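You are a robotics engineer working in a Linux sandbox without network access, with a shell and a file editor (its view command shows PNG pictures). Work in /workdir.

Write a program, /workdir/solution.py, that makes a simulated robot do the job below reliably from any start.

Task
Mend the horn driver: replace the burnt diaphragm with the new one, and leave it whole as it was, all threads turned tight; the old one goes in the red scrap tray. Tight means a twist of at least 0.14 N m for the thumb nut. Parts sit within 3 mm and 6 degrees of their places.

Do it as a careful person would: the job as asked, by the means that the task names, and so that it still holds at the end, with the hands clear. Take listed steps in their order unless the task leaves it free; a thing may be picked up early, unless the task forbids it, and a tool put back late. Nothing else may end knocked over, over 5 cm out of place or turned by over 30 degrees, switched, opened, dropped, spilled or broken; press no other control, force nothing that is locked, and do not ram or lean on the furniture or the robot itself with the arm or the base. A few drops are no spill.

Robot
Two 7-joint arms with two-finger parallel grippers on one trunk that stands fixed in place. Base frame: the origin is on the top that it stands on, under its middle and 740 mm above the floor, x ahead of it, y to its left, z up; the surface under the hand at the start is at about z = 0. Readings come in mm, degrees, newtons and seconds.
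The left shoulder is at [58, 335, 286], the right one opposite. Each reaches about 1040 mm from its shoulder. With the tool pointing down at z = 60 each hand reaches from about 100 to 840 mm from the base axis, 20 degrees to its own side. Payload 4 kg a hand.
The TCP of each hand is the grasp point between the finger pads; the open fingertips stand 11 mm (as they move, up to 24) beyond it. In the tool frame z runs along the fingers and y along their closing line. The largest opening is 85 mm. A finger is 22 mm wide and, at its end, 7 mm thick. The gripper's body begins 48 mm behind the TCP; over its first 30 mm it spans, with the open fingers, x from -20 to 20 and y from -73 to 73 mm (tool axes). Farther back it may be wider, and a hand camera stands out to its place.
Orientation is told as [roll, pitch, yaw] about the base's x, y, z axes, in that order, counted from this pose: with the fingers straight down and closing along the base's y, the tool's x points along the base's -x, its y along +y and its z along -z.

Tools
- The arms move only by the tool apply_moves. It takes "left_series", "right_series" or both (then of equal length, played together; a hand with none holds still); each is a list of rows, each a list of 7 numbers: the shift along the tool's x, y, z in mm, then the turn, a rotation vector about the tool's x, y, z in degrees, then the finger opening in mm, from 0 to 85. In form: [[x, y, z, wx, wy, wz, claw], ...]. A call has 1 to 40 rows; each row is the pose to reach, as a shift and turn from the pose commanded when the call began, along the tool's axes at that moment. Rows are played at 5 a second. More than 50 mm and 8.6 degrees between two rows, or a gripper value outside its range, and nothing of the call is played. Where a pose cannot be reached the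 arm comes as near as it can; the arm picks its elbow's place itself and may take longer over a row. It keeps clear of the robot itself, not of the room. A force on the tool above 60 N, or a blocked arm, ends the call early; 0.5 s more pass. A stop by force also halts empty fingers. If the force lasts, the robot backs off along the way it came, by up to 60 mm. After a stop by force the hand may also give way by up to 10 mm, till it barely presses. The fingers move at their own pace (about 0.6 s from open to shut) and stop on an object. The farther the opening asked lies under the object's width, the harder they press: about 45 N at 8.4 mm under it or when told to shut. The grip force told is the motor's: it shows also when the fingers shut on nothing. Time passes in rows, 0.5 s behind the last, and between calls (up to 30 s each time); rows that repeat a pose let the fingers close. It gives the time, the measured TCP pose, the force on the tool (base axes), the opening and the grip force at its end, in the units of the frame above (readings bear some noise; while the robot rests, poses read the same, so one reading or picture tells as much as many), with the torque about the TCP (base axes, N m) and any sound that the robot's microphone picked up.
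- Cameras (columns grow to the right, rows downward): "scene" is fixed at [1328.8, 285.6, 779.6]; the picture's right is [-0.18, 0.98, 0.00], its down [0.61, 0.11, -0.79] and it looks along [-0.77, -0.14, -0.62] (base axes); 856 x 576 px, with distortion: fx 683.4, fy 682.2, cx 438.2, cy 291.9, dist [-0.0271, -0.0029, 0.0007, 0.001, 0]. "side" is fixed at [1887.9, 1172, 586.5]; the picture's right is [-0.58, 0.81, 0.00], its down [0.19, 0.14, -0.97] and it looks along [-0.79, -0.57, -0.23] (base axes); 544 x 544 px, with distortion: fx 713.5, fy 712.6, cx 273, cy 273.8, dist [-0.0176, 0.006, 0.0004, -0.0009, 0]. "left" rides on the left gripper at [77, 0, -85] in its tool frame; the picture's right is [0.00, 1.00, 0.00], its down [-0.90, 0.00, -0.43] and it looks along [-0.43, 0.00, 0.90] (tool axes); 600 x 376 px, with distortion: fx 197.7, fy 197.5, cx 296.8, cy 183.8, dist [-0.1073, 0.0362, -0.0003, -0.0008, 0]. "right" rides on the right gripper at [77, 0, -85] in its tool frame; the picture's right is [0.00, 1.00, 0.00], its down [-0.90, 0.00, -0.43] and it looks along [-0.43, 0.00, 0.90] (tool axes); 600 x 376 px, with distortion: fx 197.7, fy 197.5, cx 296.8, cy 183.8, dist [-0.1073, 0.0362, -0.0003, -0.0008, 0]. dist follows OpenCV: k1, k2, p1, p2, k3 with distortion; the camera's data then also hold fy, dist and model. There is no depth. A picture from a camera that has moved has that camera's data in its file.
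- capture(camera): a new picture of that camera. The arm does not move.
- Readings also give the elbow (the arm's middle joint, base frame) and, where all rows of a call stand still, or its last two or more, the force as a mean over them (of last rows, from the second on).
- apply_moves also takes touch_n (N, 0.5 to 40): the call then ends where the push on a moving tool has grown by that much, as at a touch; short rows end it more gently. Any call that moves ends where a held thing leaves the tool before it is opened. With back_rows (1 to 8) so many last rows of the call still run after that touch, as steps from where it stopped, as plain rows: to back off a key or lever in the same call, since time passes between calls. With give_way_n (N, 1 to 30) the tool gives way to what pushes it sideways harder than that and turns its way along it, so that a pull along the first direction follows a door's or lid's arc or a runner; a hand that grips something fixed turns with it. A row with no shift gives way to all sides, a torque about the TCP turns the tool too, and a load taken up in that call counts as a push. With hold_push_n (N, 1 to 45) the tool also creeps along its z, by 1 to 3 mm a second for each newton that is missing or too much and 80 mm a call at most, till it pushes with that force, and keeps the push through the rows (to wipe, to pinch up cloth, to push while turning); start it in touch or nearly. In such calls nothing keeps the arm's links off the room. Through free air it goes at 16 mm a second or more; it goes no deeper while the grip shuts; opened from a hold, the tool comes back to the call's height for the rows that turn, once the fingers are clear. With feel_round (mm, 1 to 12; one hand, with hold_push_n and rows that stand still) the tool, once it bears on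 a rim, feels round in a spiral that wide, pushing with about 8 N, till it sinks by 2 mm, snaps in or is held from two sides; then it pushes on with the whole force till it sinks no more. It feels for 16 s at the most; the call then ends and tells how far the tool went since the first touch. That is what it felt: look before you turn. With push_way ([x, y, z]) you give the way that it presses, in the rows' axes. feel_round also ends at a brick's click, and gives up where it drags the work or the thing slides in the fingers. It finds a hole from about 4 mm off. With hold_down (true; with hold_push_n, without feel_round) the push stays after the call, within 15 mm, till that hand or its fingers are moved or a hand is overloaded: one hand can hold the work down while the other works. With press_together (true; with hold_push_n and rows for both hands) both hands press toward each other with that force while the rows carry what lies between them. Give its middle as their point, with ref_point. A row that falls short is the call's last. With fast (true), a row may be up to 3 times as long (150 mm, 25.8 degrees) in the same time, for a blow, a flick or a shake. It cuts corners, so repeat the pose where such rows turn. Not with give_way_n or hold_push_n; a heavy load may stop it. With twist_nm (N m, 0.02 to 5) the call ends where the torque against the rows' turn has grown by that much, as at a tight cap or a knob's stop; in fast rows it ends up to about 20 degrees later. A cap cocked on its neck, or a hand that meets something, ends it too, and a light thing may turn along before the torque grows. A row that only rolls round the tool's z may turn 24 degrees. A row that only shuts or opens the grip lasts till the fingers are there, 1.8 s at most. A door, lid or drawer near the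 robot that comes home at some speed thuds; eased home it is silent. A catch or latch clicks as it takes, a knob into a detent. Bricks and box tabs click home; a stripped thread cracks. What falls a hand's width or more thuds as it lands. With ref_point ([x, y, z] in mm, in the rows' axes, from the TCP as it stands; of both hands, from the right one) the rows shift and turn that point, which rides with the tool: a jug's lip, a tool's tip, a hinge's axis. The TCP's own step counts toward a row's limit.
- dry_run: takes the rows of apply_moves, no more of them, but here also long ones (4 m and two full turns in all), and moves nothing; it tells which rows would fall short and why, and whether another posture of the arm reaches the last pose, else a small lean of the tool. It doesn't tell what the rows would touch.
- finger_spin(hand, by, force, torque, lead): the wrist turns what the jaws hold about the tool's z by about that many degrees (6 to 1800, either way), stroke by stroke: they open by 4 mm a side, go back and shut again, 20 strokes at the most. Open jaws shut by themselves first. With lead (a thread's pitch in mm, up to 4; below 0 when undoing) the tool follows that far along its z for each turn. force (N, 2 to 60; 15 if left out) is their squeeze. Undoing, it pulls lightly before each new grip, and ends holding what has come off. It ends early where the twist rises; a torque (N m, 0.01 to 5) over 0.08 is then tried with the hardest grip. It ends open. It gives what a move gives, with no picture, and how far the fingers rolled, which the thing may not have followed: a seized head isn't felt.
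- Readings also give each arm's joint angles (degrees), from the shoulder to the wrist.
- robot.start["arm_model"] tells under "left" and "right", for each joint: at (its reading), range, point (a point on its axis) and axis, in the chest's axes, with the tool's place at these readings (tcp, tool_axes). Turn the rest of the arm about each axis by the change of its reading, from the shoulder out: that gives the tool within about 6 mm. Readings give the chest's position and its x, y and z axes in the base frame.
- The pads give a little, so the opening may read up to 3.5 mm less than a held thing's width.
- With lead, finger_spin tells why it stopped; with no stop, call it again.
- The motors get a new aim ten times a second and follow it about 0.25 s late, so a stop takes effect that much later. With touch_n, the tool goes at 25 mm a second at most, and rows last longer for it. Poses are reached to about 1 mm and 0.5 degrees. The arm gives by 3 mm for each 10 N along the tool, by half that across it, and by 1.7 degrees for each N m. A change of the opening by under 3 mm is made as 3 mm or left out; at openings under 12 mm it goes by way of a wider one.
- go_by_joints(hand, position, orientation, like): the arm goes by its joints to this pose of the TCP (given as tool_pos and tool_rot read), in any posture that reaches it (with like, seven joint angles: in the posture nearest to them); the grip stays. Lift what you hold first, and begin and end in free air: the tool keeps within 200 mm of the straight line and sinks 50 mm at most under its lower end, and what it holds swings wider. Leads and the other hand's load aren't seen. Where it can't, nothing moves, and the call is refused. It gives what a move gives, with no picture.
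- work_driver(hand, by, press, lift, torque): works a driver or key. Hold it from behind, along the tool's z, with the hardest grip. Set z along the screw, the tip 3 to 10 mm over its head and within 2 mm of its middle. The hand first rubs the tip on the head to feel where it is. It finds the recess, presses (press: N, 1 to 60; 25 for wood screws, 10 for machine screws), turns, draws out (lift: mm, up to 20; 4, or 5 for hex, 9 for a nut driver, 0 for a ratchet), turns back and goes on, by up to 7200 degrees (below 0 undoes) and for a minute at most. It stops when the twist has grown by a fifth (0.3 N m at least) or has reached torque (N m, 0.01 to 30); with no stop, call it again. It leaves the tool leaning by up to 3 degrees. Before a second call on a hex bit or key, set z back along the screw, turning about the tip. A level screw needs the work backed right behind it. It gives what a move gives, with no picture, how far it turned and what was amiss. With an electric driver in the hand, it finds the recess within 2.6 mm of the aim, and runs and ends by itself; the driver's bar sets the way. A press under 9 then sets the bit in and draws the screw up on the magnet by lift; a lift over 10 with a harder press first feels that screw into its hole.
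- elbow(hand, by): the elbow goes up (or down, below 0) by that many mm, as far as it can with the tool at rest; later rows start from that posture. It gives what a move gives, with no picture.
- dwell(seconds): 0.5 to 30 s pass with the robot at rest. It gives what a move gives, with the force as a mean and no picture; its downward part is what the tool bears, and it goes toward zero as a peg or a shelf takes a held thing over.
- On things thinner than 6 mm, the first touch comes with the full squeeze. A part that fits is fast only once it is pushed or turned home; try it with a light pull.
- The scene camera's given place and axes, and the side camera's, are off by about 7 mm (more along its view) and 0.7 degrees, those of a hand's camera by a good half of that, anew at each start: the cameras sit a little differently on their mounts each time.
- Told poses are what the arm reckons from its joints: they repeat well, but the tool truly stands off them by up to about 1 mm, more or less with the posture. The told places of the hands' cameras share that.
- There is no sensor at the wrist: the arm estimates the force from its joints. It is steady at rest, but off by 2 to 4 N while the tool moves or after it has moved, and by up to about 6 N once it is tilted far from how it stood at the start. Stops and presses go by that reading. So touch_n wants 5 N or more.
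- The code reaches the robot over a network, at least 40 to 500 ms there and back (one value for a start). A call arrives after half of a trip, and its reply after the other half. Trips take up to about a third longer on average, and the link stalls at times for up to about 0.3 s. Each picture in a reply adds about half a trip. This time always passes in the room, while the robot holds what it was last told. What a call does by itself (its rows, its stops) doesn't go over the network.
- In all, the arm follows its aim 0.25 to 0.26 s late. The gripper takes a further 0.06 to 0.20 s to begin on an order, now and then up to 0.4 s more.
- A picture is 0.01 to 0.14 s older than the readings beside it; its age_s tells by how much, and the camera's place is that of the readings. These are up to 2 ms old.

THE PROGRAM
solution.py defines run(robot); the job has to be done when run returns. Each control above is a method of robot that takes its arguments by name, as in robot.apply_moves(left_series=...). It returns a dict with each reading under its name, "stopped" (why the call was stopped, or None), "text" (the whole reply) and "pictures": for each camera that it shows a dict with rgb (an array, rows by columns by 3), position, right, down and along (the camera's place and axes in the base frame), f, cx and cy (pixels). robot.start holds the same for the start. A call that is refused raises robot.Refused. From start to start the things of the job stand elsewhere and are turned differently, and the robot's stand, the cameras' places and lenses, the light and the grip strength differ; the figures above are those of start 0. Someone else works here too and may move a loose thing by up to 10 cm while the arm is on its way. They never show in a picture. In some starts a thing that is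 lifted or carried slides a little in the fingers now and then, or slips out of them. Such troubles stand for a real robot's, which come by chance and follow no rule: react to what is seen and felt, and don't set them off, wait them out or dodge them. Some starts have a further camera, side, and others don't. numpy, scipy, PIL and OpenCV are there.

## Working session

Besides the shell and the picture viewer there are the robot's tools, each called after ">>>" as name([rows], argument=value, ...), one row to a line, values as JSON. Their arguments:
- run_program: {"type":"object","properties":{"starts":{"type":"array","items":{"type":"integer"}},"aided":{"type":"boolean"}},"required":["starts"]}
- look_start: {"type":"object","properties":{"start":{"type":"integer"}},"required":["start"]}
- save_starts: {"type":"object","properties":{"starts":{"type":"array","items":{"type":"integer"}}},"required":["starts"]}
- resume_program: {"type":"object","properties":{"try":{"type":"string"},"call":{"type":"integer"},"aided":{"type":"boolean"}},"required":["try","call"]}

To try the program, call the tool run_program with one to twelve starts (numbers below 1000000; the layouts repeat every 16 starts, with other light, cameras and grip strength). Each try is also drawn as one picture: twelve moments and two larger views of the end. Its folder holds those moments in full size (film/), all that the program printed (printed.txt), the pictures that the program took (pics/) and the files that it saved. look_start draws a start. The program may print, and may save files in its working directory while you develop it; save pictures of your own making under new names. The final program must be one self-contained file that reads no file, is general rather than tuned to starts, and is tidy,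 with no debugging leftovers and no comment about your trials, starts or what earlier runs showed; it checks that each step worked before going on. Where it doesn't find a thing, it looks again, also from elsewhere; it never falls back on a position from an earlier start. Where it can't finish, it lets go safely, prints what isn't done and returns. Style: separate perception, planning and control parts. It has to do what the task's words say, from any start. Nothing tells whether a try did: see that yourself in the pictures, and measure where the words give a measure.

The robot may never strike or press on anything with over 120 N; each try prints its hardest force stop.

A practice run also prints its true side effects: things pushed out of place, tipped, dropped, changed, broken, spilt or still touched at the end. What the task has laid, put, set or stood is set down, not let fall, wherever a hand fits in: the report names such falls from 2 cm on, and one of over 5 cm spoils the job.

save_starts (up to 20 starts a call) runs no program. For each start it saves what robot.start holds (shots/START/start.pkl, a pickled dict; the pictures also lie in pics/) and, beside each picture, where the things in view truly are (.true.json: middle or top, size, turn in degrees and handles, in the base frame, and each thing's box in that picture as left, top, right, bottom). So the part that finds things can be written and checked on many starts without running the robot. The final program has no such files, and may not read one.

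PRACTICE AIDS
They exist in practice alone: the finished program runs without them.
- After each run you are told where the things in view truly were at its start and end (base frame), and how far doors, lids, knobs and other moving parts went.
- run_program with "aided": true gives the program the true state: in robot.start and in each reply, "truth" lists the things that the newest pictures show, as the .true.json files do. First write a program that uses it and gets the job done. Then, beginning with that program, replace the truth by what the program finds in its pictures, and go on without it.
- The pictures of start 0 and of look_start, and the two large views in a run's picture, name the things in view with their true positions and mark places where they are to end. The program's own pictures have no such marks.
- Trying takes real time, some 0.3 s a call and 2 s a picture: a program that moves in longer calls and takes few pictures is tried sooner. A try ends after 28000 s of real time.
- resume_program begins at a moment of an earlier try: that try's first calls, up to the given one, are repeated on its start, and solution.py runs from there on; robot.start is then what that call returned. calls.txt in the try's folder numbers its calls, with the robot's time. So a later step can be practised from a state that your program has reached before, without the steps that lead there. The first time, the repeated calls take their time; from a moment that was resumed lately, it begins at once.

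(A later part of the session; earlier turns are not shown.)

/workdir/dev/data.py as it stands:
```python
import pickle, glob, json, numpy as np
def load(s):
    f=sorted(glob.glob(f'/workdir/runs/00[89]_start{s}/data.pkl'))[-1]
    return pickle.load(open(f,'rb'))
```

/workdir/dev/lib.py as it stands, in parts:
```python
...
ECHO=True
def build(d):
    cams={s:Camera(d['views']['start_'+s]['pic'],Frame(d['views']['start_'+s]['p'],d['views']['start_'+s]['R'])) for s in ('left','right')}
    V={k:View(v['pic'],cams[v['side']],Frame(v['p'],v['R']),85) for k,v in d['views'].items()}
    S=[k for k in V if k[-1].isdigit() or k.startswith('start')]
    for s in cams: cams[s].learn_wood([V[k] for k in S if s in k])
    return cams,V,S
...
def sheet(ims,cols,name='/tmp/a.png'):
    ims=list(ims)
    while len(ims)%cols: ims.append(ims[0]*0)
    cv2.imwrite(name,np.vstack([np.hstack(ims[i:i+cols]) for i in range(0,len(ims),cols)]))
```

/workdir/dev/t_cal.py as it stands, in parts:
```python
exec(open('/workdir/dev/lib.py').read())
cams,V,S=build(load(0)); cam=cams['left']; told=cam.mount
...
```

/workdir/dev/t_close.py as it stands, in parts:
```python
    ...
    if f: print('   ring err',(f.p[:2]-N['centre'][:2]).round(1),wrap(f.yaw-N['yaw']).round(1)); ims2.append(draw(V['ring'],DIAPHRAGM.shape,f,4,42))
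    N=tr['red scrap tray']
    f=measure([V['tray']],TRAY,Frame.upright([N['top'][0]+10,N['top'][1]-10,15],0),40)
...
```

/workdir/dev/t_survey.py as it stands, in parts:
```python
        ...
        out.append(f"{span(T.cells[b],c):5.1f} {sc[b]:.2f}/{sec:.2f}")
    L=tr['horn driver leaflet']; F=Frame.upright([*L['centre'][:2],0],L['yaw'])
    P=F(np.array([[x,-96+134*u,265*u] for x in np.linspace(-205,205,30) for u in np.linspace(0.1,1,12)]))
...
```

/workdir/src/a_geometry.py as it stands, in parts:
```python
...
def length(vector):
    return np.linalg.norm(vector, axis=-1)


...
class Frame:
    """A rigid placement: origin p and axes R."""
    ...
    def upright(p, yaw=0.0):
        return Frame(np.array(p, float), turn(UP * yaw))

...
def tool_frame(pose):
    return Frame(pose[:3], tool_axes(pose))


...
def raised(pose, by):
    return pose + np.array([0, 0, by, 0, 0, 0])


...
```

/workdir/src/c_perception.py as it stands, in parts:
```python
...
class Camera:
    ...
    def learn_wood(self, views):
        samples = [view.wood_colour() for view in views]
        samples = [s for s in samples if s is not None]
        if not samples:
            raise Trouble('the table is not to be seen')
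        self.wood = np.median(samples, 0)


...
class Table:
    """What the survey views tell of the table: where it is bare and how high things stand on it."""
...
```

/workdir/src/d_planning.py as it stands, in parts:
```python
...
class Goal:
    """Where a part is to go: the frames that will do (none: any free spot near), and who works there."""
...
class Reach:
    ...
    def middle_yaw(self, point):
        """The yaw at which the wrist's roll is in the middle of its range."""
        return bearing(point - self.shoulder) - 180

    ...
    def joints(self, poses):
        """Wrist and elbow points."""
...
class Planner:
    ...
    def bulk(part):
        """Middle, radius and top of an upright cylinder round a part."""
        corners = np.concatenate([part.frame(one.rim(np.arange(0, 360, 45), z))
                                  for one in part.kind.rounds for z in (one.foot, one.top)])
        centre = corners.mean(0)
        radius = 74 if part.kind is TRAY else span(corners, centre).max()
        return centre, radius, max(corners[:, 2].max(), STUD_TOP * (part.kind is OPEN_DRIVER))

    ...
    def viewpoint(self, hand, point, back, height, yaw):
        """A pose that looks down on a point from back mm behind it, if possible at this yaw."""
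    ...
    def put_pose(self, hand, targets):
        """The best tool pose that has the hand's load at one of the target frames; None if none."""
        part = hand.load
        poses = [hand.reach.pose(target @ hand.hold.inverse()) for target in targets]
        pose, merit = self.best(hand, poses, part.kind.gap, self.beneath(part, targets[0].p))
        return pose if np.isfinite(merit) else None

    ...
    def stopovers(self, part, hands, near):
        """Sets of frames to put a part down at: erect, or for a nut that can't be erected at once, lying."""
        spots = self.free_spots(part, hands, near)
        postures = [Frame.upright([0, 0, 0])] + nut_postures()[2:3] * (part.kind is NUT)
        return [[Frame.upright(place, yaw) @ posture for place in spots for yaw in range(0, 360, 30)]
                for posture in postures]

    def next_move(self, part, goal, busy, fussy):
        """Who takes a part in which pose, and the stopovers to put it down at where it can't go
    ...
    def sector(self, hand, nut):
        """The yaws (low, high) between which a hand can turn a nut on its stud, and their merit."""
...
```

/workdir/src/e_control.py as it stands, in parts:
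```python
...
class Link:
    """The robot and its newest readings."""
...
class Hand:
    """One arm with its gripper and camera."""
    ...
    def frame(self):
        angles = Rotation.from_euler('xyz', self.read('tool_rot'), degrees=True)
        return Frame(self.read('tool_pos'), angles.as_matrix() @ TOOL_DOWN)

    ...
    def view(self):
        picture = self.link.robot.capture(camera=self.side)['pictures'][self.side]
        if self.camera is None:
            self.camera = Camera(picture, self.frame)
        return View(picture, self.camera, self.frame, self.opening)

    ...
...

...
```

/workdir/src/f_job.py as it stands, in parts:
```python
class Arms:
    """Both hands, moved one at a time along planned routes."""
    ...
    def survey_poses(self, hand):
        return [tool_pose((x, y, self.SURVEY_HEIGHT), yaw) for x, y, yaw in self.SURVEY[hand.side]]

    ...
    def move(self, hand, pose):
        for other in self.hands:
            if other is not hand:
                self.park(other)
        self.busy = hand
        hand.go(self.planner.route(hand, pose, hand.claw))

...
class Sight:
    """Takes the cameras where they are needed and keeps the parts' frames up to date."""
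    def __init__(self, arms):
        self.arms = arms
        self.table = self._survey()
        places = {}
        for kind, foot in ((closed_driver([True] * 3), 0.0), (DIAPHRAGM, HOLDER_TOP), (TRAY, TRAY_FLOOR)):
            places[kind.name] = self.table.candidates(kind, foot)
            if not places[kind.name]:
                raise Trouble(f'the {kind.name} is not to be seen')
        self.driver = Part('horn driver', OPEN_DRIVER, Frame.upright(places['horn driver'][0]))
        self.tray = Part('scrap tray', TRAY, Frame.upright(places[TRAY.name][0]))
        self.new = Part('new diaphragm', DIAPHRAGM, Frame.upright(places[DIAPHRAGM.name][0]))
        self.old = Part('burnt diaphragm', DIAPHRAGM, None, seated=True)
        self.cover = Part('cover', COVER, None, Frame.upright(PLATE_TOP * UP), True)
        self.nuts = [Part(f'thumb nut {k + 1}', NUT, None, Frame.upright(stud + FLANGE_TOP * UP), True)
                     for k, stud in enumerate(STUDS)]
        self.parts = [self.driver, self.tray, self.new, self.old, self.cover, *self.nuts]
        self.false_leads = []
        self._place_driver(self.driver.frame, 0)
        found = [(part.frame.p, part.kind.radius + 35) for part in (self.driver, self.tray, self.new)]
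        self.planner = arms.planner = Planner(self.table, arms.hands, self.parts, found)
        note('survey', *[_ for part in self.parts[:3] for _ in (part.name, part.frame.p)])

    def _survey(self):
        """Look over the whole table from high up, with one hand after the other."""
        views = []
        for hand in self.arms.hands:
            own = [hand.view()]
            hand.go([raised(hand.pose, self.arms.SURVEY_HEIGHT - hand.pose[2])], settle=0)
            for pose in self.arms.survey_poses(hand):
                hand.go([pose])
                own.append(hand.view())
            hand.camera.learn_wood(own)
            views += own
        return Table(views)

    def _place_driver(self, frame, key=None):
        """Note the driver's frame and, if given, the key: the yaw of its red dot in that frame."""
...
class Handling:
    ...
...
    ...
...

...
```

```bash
        """Bring a part into a hand that can put it at its goal, by way of the table if need be.
        Returns that hand, or None if the goal was any free spot and the part now stands on one."""
        fussy, seen_by = True, None
        for _ in range(12):
            hand = self.arms.holder(part)
            if hand is None:
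                if part.lost:
                    self.sight.search(part)
                hand, pose, stops = self.planner.next_move(part, goal, self.arms.busy, fussy)
                if hand is not seen_by:
                    hand.claw = part.kind.gap
                    seen_by = hand if self.sight.locate(hand, part, pose[3]) else None
                    continue
                self.grasp(hand, part, pose)
                self.lift(hand, part)
                if stops is None:
                    return hand
            elif hand.firm and goal.targets and self.planner.serves(hand, goal):
                return hand
            self.put_aside(hand, goal)
            if not goal.targets:
                return None
            fussy, seen_by = False, None
        raise Trouble(f'the {part.name} cannot be got hold of')

    def put_aside(self, hand, goal):
        """Set the load down on a free spot of the table within reach of the goal's hand."""
        part = hand.load
        for stops in self.planner.stopovers(part, {hand, goal.hand}, goal.near):
            pose = self.planner.put_pose(hand, stops) if stops else None
            if pose is not None:
                break
        else:
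            raise Trouble(f'there is no free spot on the table for the {part.name}')
        place = (tool_frame(pose) @ hand.hold).p * [1, 1, 0]
        stops = [stop for stop in stops if span(stop.p, place) < 45]
        if length(pose[4:]) < 35:
            view = self.sight.look(hand, place, 45 + part.kind.radius, 110, pose[3])
            if not is_bare(view, place, part.kind.radius + 20):
                self.planner.block(place, part.kind.radius + 20)
                raise Trouble(f'the spot chosen for the {part.name} is taken')
        self.set_down(hand, stops)

    def set_down(self, hand, targets):
        """Lower the load onto one of the targets until it rests, and let go."""
        part, pose = hand.load, self.planner.put_pose(hand, targets)
        if pose is None:
            raise Trouble(f'the {part.name} cannot be set down there')
        self.arms.move(hand, raised(pose, HOVER))
        hand.touch_down(pose[2], early=12)
        note('down', part.name, hand.pose[2] - pose[2], hand.read('force'))
        if hand.pose[2] > pose[2] + 12:
            self.planner.block(pose[:3], part.kind.radius + 20)
            raise Trouble(f'something lies under the {part.name}')
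        resting = tool_frame(pose) @ hand.hold
        part.frame = Frame(np.array([*hand.load_frame.p[:2], resting.p[2]]), resting.R)
        hand.let_go()

    def fit(self, hand, yaw=None):
        """Put the load into its seat on the driver, with the tool at this yaw if it is a nut."""
        part = hand.load

        def seat_pose():
            seat = self.sight.driver.frame @ part.seat
            if yaw is None:
                return hand.reach.pose(seat @ hand.hold.inverse())
            offset = tool_axes(tool_pose(seat.p, yaw)) @ hand.hold.p
            return tool_pose([*(seat.p - offset)[:2], THREAD_START - offset[2]], yaw)

        self.sight.see_driver(hand, seat_pose()[3])
        if not hand.firm:
            raise Trouble(f'the {part.name} has shifted in the fingers')
        pose = seat_pose()
        self.arms.move(hand, raised(pose, HOVER))
        hand.sink_onto(raised(pose, part.kind.entry + 5), hand.hold.p)
        hand.touch_down(pose[2], early=part.kind.entry + 5)
        note('fit', part.name, hand.pose[:3] - pose[:3], hand.read('force'))
        if hand.pose[2] > pose[2] + 2:
            hand.feel_for_hole()
            note('felt', part.name, hand.pose[:3] - pose[:3], hand.read('force'))
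        if hand.pose[2] > pose[2] + 2:
            hand.firm = False
            raise Trouble(f'the {part.name} does not sink into its seat')

    def turner(self, nut):
        """The hand to turn a nut with, and the yaws between which it does."""
        options = [(hand, *self.planner.sector(hand, nut)) for hand in self.arms.hands]
        hand, low, high, merit = max(options, key=lambda option: option[3] + 8 * (option[0] is self.arms.busy))
        note('turner', nut.name, [(o[0].side, *np.round(o[1:]).tolist()) for o in options])
        if not np.isfinite(merit):
            raise Trouble(f'no hand can turn {nut.name}')
        return hand, low, high

    def grasp_seated_nut(self, hand, nut, yaw):
        hand.claw = NUT.gap
        if not shows_nut(self.sight.see_driver(hand, yaw), nut.frame):
            nut.seated, nut.lost = False, True
            raise Trouble(f'{nut.name} is not on its stud')
        self.grasp(hand, nut, tool_pose(nut.frame(NUT.grip_height * UP), yaw))

    def regrip(self, hand, nut, angle):
        height = FLANGE_TOP + NUT.grip_height + PITCH * np.clip(nut.turned, 0, THREAD_TURN) / 360
        hand.regrip(angle, height - hand.pose[2], NUT)
        if not hand.feels(NUT):
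            raise Trouble(f'the fingers lost {nut.name}')

    def unscrew(self, nut):
        """Turn a nut off its stud, stroke by stroke, and lift it. Returns the hand."""
        hand, low, high = self.turner(nut)
        self.grasp_seated_nut(hand, nut, low)
        while nut.turned < 2 * THREAD_TURN:
            hand.roll(low - high)
            nut.turned += high - low
            note('undo', nut.turned, hand.pose, hand.read('force'), hand.read('wrist_torque'))
            if nut.turned > 0.85 * THREAD_TURN and hand.comes_free():
                nut.frame = Frame.upright(hand.frame(NUT.grip_height * UP))
                self.lift(hand, nut)
                return hand
            self.regrip(hand, nut, high - low)
        nut.turned = THREAD_TURN / 2
        raise Trouble(f'{nut.name} does not come off')

    def start_nut(self, hand, nut, low, high):
        """Put the held nut on its stud and turn it until the thread has caught."""
        self.fit(hand, high)
        hand.roll(high - low)
        if hand.comes_free():
            raise Trouble(f'the thread of {nut.name} has not caught')
        hand.load, nut.seated, nut.turned = None, True, THREAD_TURN - (high - low)
        self.regrip(hand, nut, low - high)

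    def tighten(self, hand, nut, low, high):
        """Run a gripped nut down, the last part slowly, until it resists twice in a row."""
        resisted = 0
        while resisted < 2:
            if nut.turned < -THREAD_TURN / 2:
                nut.turned = THREAD_TURN / 4
                raise Trouble(f'{nut.name} does not get tight')
            start, slowly = hand.pose[3], nut.turned < high - low + 330
            stopped = hand.roll(start - low, 6 if slowly else Hand.ROW_ROLL,
                                twist_nm=self.TIGHT_TWIST * (1 if slowly else 1.5))
            turned = start - hand.pose[3]
            nut.turned -= turned
            resisted = 0 if not stopped else resisted + 1 if turned < 25 else 1
            note('tighten', nut.turned, turned, stopped, hand.pose, hand.read('force'), hand.read('wrist_torque'))
            if resisted < 2:
                self.regrip(hand, nut, hand.pose[3] - high)
        nut.turned, nut.tight = 0.0, True
        hand.let_go()


# ======================================================================================
# The job: its steps
# ======================================================================================

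class Repair:
    """The steps of the repair. Each can be begun again from whatever state it was left in."""
    TRIES = 6

    def __init__(self, arms):
        self.arms, self.sight = arms, Sight(arms)
        self.handling = Handling(arms, self.sight)
        self.planner = self.sight.planner

    def steps(self):
        sight = self.sight
        return ([('measure the driver', self.meet_driver, sight.driver)]
                + [(f'take off {part.name}', self.take_off, part) for part in (*sight.nuts, sight.cover)]
                + [('put the burnt diaphragm in the tray', self.scrap, sight.old)]
                + [(f'fit the {part.name}', self.put_on, part) for part in (sight.new, sight.cover)]
                + [(f'screw on {nut.name}', self.screw_on, nut) for nut in sight.nuts]
                + [('check the driver', self.check_driver, sight.driver),
                   ('check the tray', self.scrap, sight.old)])

    def worker(self):
        """The hand that is best placed for work at the driver."""
        return max(self.arms.hands, key=lambda hand: np.nan_to_num(
            [self.planner.sector(hand, nut)[2] for nut in self.sight.nuts], neginf=-50).sum())

    def meet_driver(self, driver):
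        hand = self.worker()
        self.sight.see_driver(hand, hand.reach.middle_yaw(driver.frame.p))

    def take_off(self, part):
        driver = self.sight.driver
        if part.lost:
            self.sight.search(part)
        if part.seated and part.kind is NUT:
            self.handling.unscrew(part).raise_elbow()
        if self.arms.holder(part) or span(part.frame.p, driver.frame.p) < driver.kind.radius + part.kind.radius + 25:
            hand = self.arms.holder(part) or self.worker()
            self.handling.fetch(part, Goal(hand, driver.frame.p))

    def scrap(self, part):
        tray = self.sight.tray
        hand = min(self.arms.hands, key=lambda hand: span(tray.frame.p, hand.reach.shoulder))

        def in_tray():
            return tuple(tray.frame @ Frame.upright([0, 0, 0], yaw) for yaw in range(0, 360, 15))

        if part.lost or self.arms.holder(part) or span(part.frame.p, tray.frame.p) > 45:
            hand = self.handling.fetch(part, Goal(hand, part.frame.p, in_tray()))
            pose = self.planner.put_pose(hand, in_tray())
            self.sight.see_tray(hand, hand.pose[3] if pose is None else pose[3])
            self.handling.set_down(hand, in_tray())
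        view = self.sight.see_tray(hand, hand.reach.middle_yaw(tray.frame.p))
        frame = measure([view], DIAPHRAGM, Frame.upright(tray.frame.p, part.frame.yaw), 40)
        if frame is None:
            part.lost = True
            raise Trouble('the burnt diaphragm does not show in the tray')
        part.frame = frame

    def put_on(self, part):
        driver = self.sight.driver
        if not part.seated:
            hand = self.handling.fetch(part, Goal(self.worker(), driver.frame.p, (driver.frame @ part.seat,), True))
            self.handling.fit(hand)
            part.seated = True
            hand.let_go()
        hand = self.arms.busy
        try:
            view = self.sight.see_driver(hand, hand.pose[3])
            if part.kind is DIAPHRAGM and not shows_seated(view, part.frame):
                raise Trouble(f'the {part.name} does not sit in its place')
        except Trouble:
            part.seated = False
            raise

    def screw_on(self, nut):
        hand, low, high = self.handling.turner(nut)
        if nut.seated:
            self.handling.grasp_seated_nut(hand, nut, high)
        else:
            seat = self.sight.driver.frame @ nut.seat
            targets = tuple(seat @ Frame.upright([0, 0, 0], yaw) for yaw in range(0, 360, 45))
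            self.handling.fetch(nut, Goal(hand, seat.p, targets, True))
            self.handling.start_nut(hand, nut, low, high)
        self.handling.tighten(hand, nut, low, high)
        hand.raise_elbow()

    def check_driver(self, driver):
        hand = self.arms.busy
        view = self.sight.see_driver(hand, hand.pose[3])
        for nut in self.sight.nuts:
            if not shows_nut(view, nut.frame):
                nut.seated, nut.lost = False, True
                self.screw_on(nut)

    def attempt(self, step, part):
        """Do a step, and begin it again after a trouble."""
        for left in reversed(range(self.TRIES)):
            try:
                return step(part)
            except Trouble as trouble:
                note('TROUBLE', str(trouble))
                if not left:
                    raise
                print(f'{trouble}; trying again')
                with suppress(Trouble):
                    self.arms.withdraw()

    def leave(self):
        """Set down whatever is still held and take the hands away."""
        for hand in self.arms.hands:
            for _ in range(3):
                with suppress(Trouble):
                    if hand.load:
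                        self.handling.put_aside(hand, Goal(hand, hand.pose[:3]))
        for hand in self.arms.hands:
            with suppress(Trouble):
                self.arms.park(hand)


def run(robot):
    try:
        repair = Repair(Arms(robot))
    except Trouble as trouble:
        print(f'Nothing is done: {trouble}.')
        return
    steps = repair.steps()
    try:
        while steps:
            note('STEP', steps[0][0])
            repair.attempt(*steps[0][1:])
            steps.pop(0)
        print('The horn driver is mended.')
    except Trouble as trouble:
        print(f'Stopped, as {trouble}. Not done: {"; ".join(step[0] for step in steps)}.')
        with suppress(Trouble):
            repair.arms.withdraw()
    repair.leave()
EOF
python3 - <<'EOF'
p='/workdir/src/a_geometry.py'; s=open(p).read()
s=s.replace("from copy import copy\n","from contextlib import suppress\nfrom copy import copy\n"); open(p,'w').write(s)
p='/workdir/src/d_planning.py'; s=open(p).read()
s=s.replace('''    turned: float = 0.0      # a seated nut: degrees from tight
''','''    found_anew: bool = False  # by a search, and not yet confirmed from close by
    turned: float = 0.0      # a seated nut: degrees from tight
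''')
s=s.replace('''    def __init__(self, table, hands, found):
        self.table, self.hands, self.parts = table, hands, []''','''    def __init__(self, table, hands, parts, found):
        self.table, self.hands, self.parts = table, hands, parts''')
s=s.replace('''    def transfer(self, part, hand, ways, targets):''','''    def serves(self, hand, goal):
        """Whether a hand can put its load at the goal as it holds it."""
        upright = hand.hold.R[2, 2] < -0.99 and (hand.load.kind is not NUT or hand is goal.hand)
        if hand.load.kind is DIAPHRAGM:
            upright = upright and abs(wrap(bearing(hand.hold.R[0]) - 30, 60)) < 8
        return (upright or not goal.on_driver) and self.put_pose(hand, goal.targets) is not None

    def transfer(self, part, hand, ways, targets):''')
open(p,'w').write(s)
p='/workdir/src/c_perception.py'; s=open(p).read()
s=s.replace('''def is_bare(view''','''def shows_seated(view, frame):
    """Whether a diaphragm's red tab is where it has to be if the diaphragm is at this frame."""
    seen, support = fit([view], DIAPHRAGM.marks, frame, (3, 3, 0, 0, 0, 0))
    note('seated', seen.p - frame.p, support)
    return support > 0.6 and span(seen.p, frame.p) < 1.8


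def is_bare(view''')
open(p,'w').write(s)
p='/workdir/src/e_control.py'; s=open(p).read()
s=s.replace('''        self.load, self.hold = None, None  # the held part and its frame in the tool
''','''        self.load, self.hold = None, None  # the held part and its frame in the tool
        self.firm = True                   # whether the load still sits as it was taken
''')
s=s.replace('''    def raise_elbow(self):''','''    def squeeze(self, kind):
        self.jaws(kind.width - self.SQUEEZE)

    def feels(self, kind):
        """Whether the fingers have stopped at the width of such a part."""
        return abs(self.opening - kind.width) < 2.5

    def take_on(self, part):
        """Count the part between the fingers as the load; shutting them has centred it."""
        self.load, self.hold, self.firm = part, self.frame.inverse() @ part.frame, True
        self.hold.p[1] -= self.hold(0.75 * part.kind.height * UP)[1]

    def let_go(self):
        """Open the fingers a little and rise off the part."""
        self.load = None
        self.jaws(self.opening + 11)
        self.shift(HOVER * UP, 10, settle=1)

    def raise_elbow(self):''')
s=s.replace("ROW_SHIFT, ROW_TURN, ROW_ROLL, TOUCH = 45.0, 8.2, 23.9, 6.0","ROW_SHIFT, ROW_TURN, ROW_ROLL, TOUCH, SQUEEZE = 45.0, 8.2, 23.9, 6.0, 8.8")
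a=s.index('    def touch_down(self'); b=s.index('    def feel_for_hole')
s=s[:a]+'''    def touch_down(self, height, early):
        """Go down until the tool bears on something, which is expected at this height of the TCP
        or up to early mm above it."""
        if self.pose[2] > height + early + 2:
            self.shift((height + early - self.pose[2]) * UP, 5, touch_n=self.TOUCH + 2)
        for _ in range(3):
            before = self.pose[2]
            stopped = self.shift((height - 6 - before) * UP, 1.6, settle=1, touch_n=self.TOUCH)
            note('touch', stopped, self.pose[2] - height, self.read('force'))
            if not stopped or self.pose[2] < height + 1.5 or before - self.pose[2] < 1:
                return

'''+s[b:]
s=s.replace('''    def regrip(self, angle, rise, opening):
        """Open a little, roll back by an angle, follow the thread by rise and shut again."""
        wide = self.opening + 9
''','''    def regrip(self, angle, rise, kind):
        """Open a little, roll back by an angle, follow the thread by rise and shut again."""
        wide, opening = kind.width + 9, kind.width - self.SQUEEZE
''')
s=s.replace('''class Slipped(Trouble):''','''HOVER = 30.0  # how far above its working pose a hand comes and goes


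class Slipped(Trouble):''')
open(p,'w').write(s)
p='/workdir/src/f_job.py'; s=open(p).read()
s=s.replace("HOVER = 30.0\n\n\n","").replace("nut.turned, nut.tight = 0.0, True","nut.turned = 0.0")
open(p,'w').write(s)
EOF
cat > dev/build.py <<'EOF'
import sys,re
parts=['a_geometry','b_parts','c_perception','d_planning','e_control','f_job']
src='\n\n'.join(open(f'/workdir/src/{n}.py').read().strip('\n')+'\n' for n in parts)
if 'final' in sys.argv:
    src=''.join(l for l in src.splitlines(True) if not re.match(r'\s*note\(',l))
else:
    src+='\n\n'+open('/workdir/src/z_dev.py').read()+open('/workdir/src/z_hooks.py').read()
    for extra in sys.argv[1:]: src+=open(extra).read()
compile(src,'solution.py','exec'); open('/workdir/solution.py','w').write(src); print(len(src.splitlines()),'lines')
EOF
cat > src/z_hooks.py <<'EOF'

import pickle as _pickle, traceback as _tb
_VIEWS = []
def _truth(r):
    return '; '.join(f"{t['name'][:9]} {t.get('centre') or t.get('top')} {t.get('yaw')}".replace('.0','') for t in r.get('truth') or [] if t['name'][:5] not in ('teal ',) and 'leaflet' not in t['name'])
_call = Link.call
def _logged_call(self, control, **a):
    _CLOCK[0] = lambda: self.readings['t']
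    s = _call(self, control, **a); _N[0] += 1
    txt = self.readings.get('text', '')
    if s or 'sound' in txt or 'short' in txt: note('   #%d' % _N[0], control, s, ' | '.join(l for l in txt.splitlines() if not re.match(r'(left|right|chest|t:)', l))[:260])
    return s
import re
_N = [0]
Link.call = _logged_call
def _view(self):
    r = self.link.robot.capture(camera=self.side); picture = r['pictures'][self.side]; _N[0] += 1
    if self.camera is None: self.camera = Camera(picture, self.frame)
    note('   #%d view %d' % (_N[0], len(_VIEWS)), self.side, self.pose[:4].round(), _truth(r))
    _VIEWS.append(dict(pic={k: (cv2.imencode('.png', v)[1] if k == 'rgb' else v) for k, v in picture.items()}, p=self.frame.p, R=self.frame.R, side=self.side, opening=self.opening,
                       mount=(self.camera.mount.p, self.camera.mount.R), wood=self.camera.wood, calibrated=self.camera.calibrated, truth=r.get('truth'),
                       load=self.load and self.load.name, hold=self.load and (self.hold.p.copy(), self.hold.R.copy())))
    return View(picture, self.camera, self.frame, self.opening)
Hand.view = _view
_run = run
def run(robot):
    try: _run(robot)
    except Exception: note(_tb.format_exc()); raise
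    finally:
        _pickle.dump(_VIEWS, open('views.pkl', 'wb')); print('t', _CLOCK[0]())
EOF
python3 dev/build.py
```

```text
1889 lines
```

```bash
cd /workdir; python3 - <<'EOF'
p='/workdir/src/f_job.py'; s=open(p).read()
a=s.index("        views = []\n        for hand in self.arms.hands:\n            own"); b=s.index("        return Table(views)")
s=s[:a]+'''        right, left = self.arms.hands
        views = {hand: [hand.view()] for hand in (right, left)}
        for hand in (right, left):
            hand.go([raised(hand.pose, self.arms.SURVEY_HEIGHT - hand.pose[2])], settle=0)
        outer, *inner = self.arms.survey_poses(left)
        for hand, poses in ((left, [outer]), (right, self.arms.survey_poses(right)), (left, inner)):
            for pose in poses:
                hand.go([pose])
                views[hand].append(hand.view())
        for hand, own in views.items():
            hand.camera.learn_wood(own)
        return Table(views[right] + views[left])'''+s[b+len("        return Table(views)"):]
open(p,'w').write(s)
EOF
cat > dev/t_plan.py <<'EOF'
exec(open('/workdir/dev/lib.py').read())
class FakeHand(Hand):
    def __init__(s,link,side):
        Hand.__init__(s,link,side); s._pose=Hand.pose.fget(s) if False else None
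    pose=property(lambda s:s._pose); frame=property(lambda s:tool_frame(s._pose))
    def read(s,n): return s.reach.joints(s._pose[None])[1][0] if n=='elbow' else 85.
    def go(s,w,settle=2):
        s.dist=getattr(s,'dist',0)+length(np.diff(np.array([s._pose,*w])[:,:3],axis=0)).sum(); s._pose=w[-1]
    def raise_elbow(s): pass
for s in map(int,sys.argv[1:]) if sys.argv[1:] else range(16):
    d=load(s); cams,V,S=build(d); tr=d['truth']; t0=time.time()
    class R: start=d['start']
    arms=Arms.__new__(Arms); link=Link(R); arms.hands=[FakeHand(link,'right'),FakeHand(link,'left')]; arms.busy=None
    for h in arms.hands: h._pose=arms.survey_poses(h)[-1]
    Sight._survey=lambda self:Table([V[k] for k in S]); ECHO=False; note=lambda *a:None
    rep=Repair(arms); si=rep.sight; P=rep.planner
    si._place_driver(Frame.upright([*tr['horn driver']['centre'][:2],0],tr['horn driver']['yaw']),0)
    si.tray.frame=Frame.upright([*tr['red scrap tray']['top'][:2],15],tr['red scrap tray']['yaw']); si.new.frame=Frame.upright([*tr['new diaphragm']['centre'][:2],20],tr['new diaphragm']['yaw'])
    out=[f"{s:2d} D{si.driver.frame.p[:2].astype(int)} start L{np.round(d['start']['left_tool_pos']).astype(int)} R{np.round(d['start']['right_tool_pos']).astype(int)}"]
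    def carry(part,goal):
        fussy=True
        for _ in range(3):
            hand,pose,stops=P.next_move(part,goal,arms.busy,fussy); hand.claw=part.kind.gap
            c,_,top=P.bulk(part); arms.move(hand,P.viewpoint(hand,c,50,top+75,pose[3])); arms.move(hand,raised(pose,HOVER)); hand._pose=pose; hand.take_on(part); part.seated=False; hand._pose=raised(pose,HOVER)
            tg=goal.targets if stops is None else next(st for st in P.stopovers(part,{hand,goal.hand},goal.near) if st and P.put_pose(hand,st) is not None)
            put=P.put_pose(hand,tg); arms.move(hand,raised(put,HOVER)); part.frame=tool_frame(put)@hand.hold; hand.load=None
            out.append(f"{part.name[:3]}:{hand.side[0]}{'' if stops is None else part.frame.p[:2].astype(int)}"+(f"L{length(put[4:]):.0f}" if length(put[4:])>1 else ''))
            fussy=False
            if stops is None or not goal.targets: return
        out.append('LOOP')
    try:
        w=rep.worker(); arms.move(w,P.viewpoint(w,si.driver.frame.p,45,120,w.reach.middle_yaw(si.driver.frame.p)))
        for n in si.nuts:
            h,lo,hi=rep.handling.turner(n); out.append(f'{h.side[0]}{hi-lo:.0f}/{P.sector(h,n)[2]:.0f}'); carry(n,Goal(h,si.driver.frame.p))
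        carry(si.cover,Goal(w,si.driver.frame.p))
        carry(si.old,Goal(arms.hands[0],si.old.frame.p,tuple(si.tray.frame@Frame.upright([0,0,0],y) for y in range(0,360,15))))
        carry(si.new,Goal(w,si.driver.frame.p,(si.driver.frame@si.new.seat,),True))
        carry(si.cover,Goal(w,si.driver.frame.p,(si.driver.frame@si.cover.seat,),True))
    except Trouble as e: out.append(str(e))
    print(' '.join(out),'%.0fs'%(time.time()-t0),[int(getattr(h,'dist',0)) for h in arms.hands],flush=True)
EOF
timeout 550 python3 dev/t_plan.py
```

```text
 0 D[362 375] start L[464 592 280] R[370  71 358] l190/32 thu:l[485 430] l190/32 thu:l[455 280] l190/32 thu:l[500 355] cov:l[245  55] bur:l[305 235] bur:lL31 the right hand has no free way to [294. 232.  56.] 9s [930, 5249]
 1 D[294 242] start L[400 368 303] R[375  22 303] l190/25 thu:l[425 265] l190/32 thu:l[335 115] l190/32 thu:l[410 175] cov:l[230  40] bur:l[305 -80] bur:lL31 new:r[499 190]L16 new:r cov:r 8s [2963, 4739]
 2 D[333 396] start L[508 525 282] R[376  19 342] l190/32 thu:l[395 535] l190/27 thu:l[320 565] l190/32 thu:l[470 580] cov:l[155  70] bur:l[305 265] the left hand has no free way to [ 676. -111.   71.] 11s [271, 3419]
 3 D[357 266] start L[459 427 278] R[374  39 304] l190/32 thu:l[455 175] l190/32 thu:l[350 130] l190/32 thu:l[485 310] cov:l[260  40] bur:l[440  85] bur:l[440  85] bur:l[440  85] LOOP new:r[305 -95] new:r cov:r 6s [2593, 3772]
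 4 D[243 252] start L[448 526 293] R[376  -4 301] l190/26 thu:l[380 235] l190/29 thu:l[335 145] no hand can turn thumb nut 3 4s [271, 955]
 5 D[407 407] start L[397 485 341] R[376   4 288] l190/32 thu:l[290 460] l190/32 thu:l[410 565] l190/32 thu:l[470 520] cov:l[200  70] the left hand has no free way to [637. -89.  72.] 10s [271, 2969]
 6 D[361 171] start L[552 453 274] R[373 -48 347] l190/32 thu:l[290  55] l190/32 thu:l[485 175] l190/32 thu:l[410 370] cov:l[200 100] bur:r new:r cov:r 6s [3845, 3079]
 7 D[364 369] start L[415 628 306] R[375  24 331] l140/28 thu:l[425 490] l190/32 thu:l[335 505] l190/32 thu:l[500 535] cov:l[230  70] the left hand has no free way to [654. -52.  72.] 10s [271, 3052]
 8 D[437 284] start L[465 554 258] R[376 -19 274] l190/32 thu:l[500 400] l140/29 thu:l[410 415] l190/32 thu:l[335 370] cov:l[245  70] bur:r new:r cov:r 9s [4494, 2948]
 9 D[286 172] start L[504 397 316] R[374 -43 302] l190/32 thu:l[260  40] l190/32 thu:l[410 220] l190/32 thu:l[395 310] cov:l[230 -65] bur:l[170  55] bur:lL31 new:r[170  55]L11 new:r cov:r 6s [2563, 4755]
10 D[265 325] start L[373 491 349] R[374  35 292] no hand can turn thumb nut 1 3s [271, 291]
11 D[497 366] start L[374 451 313] R[369  72 344] l140/28 thu:l[440 490] l90/25 thu:l[515 520] l190/32 thu:l[380 430] cov:l[320 340] bur:l[200  40] bur:lL16 new:r[260 175]L11 new:r[245  99] new:r[245  99] LOOP cov:l 6s [2991, 5552]
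12 D[220 518] start L[441 610 318] R[376  24 321] l190/29 thu:l[350 445] l190/32 thu:l[350 535] l190/32 thu:l[365 355] cov:l[185  40] bur:l[650  10] bur:lL11 the left hand has no place to look at [ 681. -272.   26.] from 15s [271, 5613]
13 D[421 351] start L[357 516 348] R[375  21 285] l140/28 thu:l[425 535] no hand can turn thumb nut 2 4s [271, 896]
14 D[463 270] start L[440 453 341] R[376   6 344] l50/22 thu:l[365 175] l190/32 thu:l[320 100] l190/32 thu:l[335 265] cov:l[260  -5] bur:l[260 175] bur:l[260 175] bur:l[260 175] LOOP new:r[455 145]L11 new:r[395 100] new:r[395  99] LOOP cov:r[260  -5] cov:r[260  -5] cov:r[260  -5] LOOP 12s [3021, 3754]
15 D[405 415] start L[423 538 319] R[376   8 363] l190/32 thu:l[485 520] l190/32 thu:l[320 520] l190/32 thu:l[410 550] cov:l[260 145] bur:l[140  55] bur:lL23 new:r[140  55] new:r[140  55] new:r[140  55] LOOP cov:l 6s [2669, 5859]
```

```bash
cd /workdir; cat > dev/t_map.py <<'EOF'
src=open('/workdir/dev/t_plan.py').read()
exec(src[:src.index('for s in map')])
ims=[]
for s in map(int,sys.argv[1:]):
    d=load(s); cams,V,S=build(d); tr=d['truth']
    class R: start=d['start']
    arms=Arms.__new__(Arms); link=Link(R); arms.hands=[FakeHand(link,'right'),FakeHand(link,'left')]; arms.busy=None
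    for h in arms.hands: h._pose=arms.survey_poses(h)[-1]
    Sight._survey=lambda self:Table([V[k] for k in S]); note=lambda *a:None
    rep=Repair(arms); si=rep.sight; P=rep.planner; T=si.table
    H=((P.distance<=0)*P.levels).max(-1)
    im=cv2.applyColorMap(np.uint8(H/335*255),cv2.COLORMAP_JET); im[H==0]=(60,60,60); m=(H==0)&(P.elbow_room>0); im[m]=np.uint8(np.clip(P.elbow_room[m][:,None]/100,0.35,1)*[120,170,210]); 
    im=cv2.resize(im,None,fx=2.5,fy=2.5,interpolation=cv2.INTER_NEAREST)
    px=lambda P:np.int32(((np.array(P)[:,:2]-[-100,-800])/5*2.5)[:,::-1]+.5)
    L=tr['horn driver leaflet']; F=Frame.upright([*L['centre'][:2],0],L['yaw'])
    cv2.polylines(im,[px(F(np.array([[-210,-96,0],[210,-96,0],[210,96,0],[-210,96,0.]])))],True,(255,255,255))
    for p in si.parts[:3]: cv2.circle(im,tuple(px([p.frame.p])[0]),int(p.kind.radius/2),(255,255,255))
    im=im[:520,120:760].copy(); cv2.putText(im,str(s),(25,20),0,.6,(255,255,255)); ims.append(im)
    print(s,[ (h.reach.shoulder.round(),round(h.reach.hand)) for h in arms.hands])
sheet(ims,3)
EOF
python3 dev/t_map.py 0 4 10 13 14 11 3 12 7
```

```text
0 [(array([  60., -330.,  286.]), 310), (array([ 60., 330., 286.]), 310)]
4 [(array([  60., -330.,  286.]), 310), (array([ 60., 330., 286.]), 310)]
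10 [(array([  60., -330.,  286.]), 310), (array([ 60., 330., 286.]), 310)]
13 [(array([  60., -330.,  286.]), 310), (array([ 60., 330., 286.]), 310)]
14 [(array([  60., -330.,  286.]), 310), (array([ 60., 330., 286.]), 310)]
11 [(array([  60., -330.,  286.]), 310), (array([ 60., 330., 286.]), 310)]
3 [(array([  60., -330.,  286.]), 310), (array([ 60., 330., 286.]), 310)]
12 [(array([  60., -330.,  286.]), 310), (array([ 60., 330., 286.]), 310)]
7 [(array([  60., -330.,  286.]), 310), (array([ 60., 330., 286.]), 310)]
```

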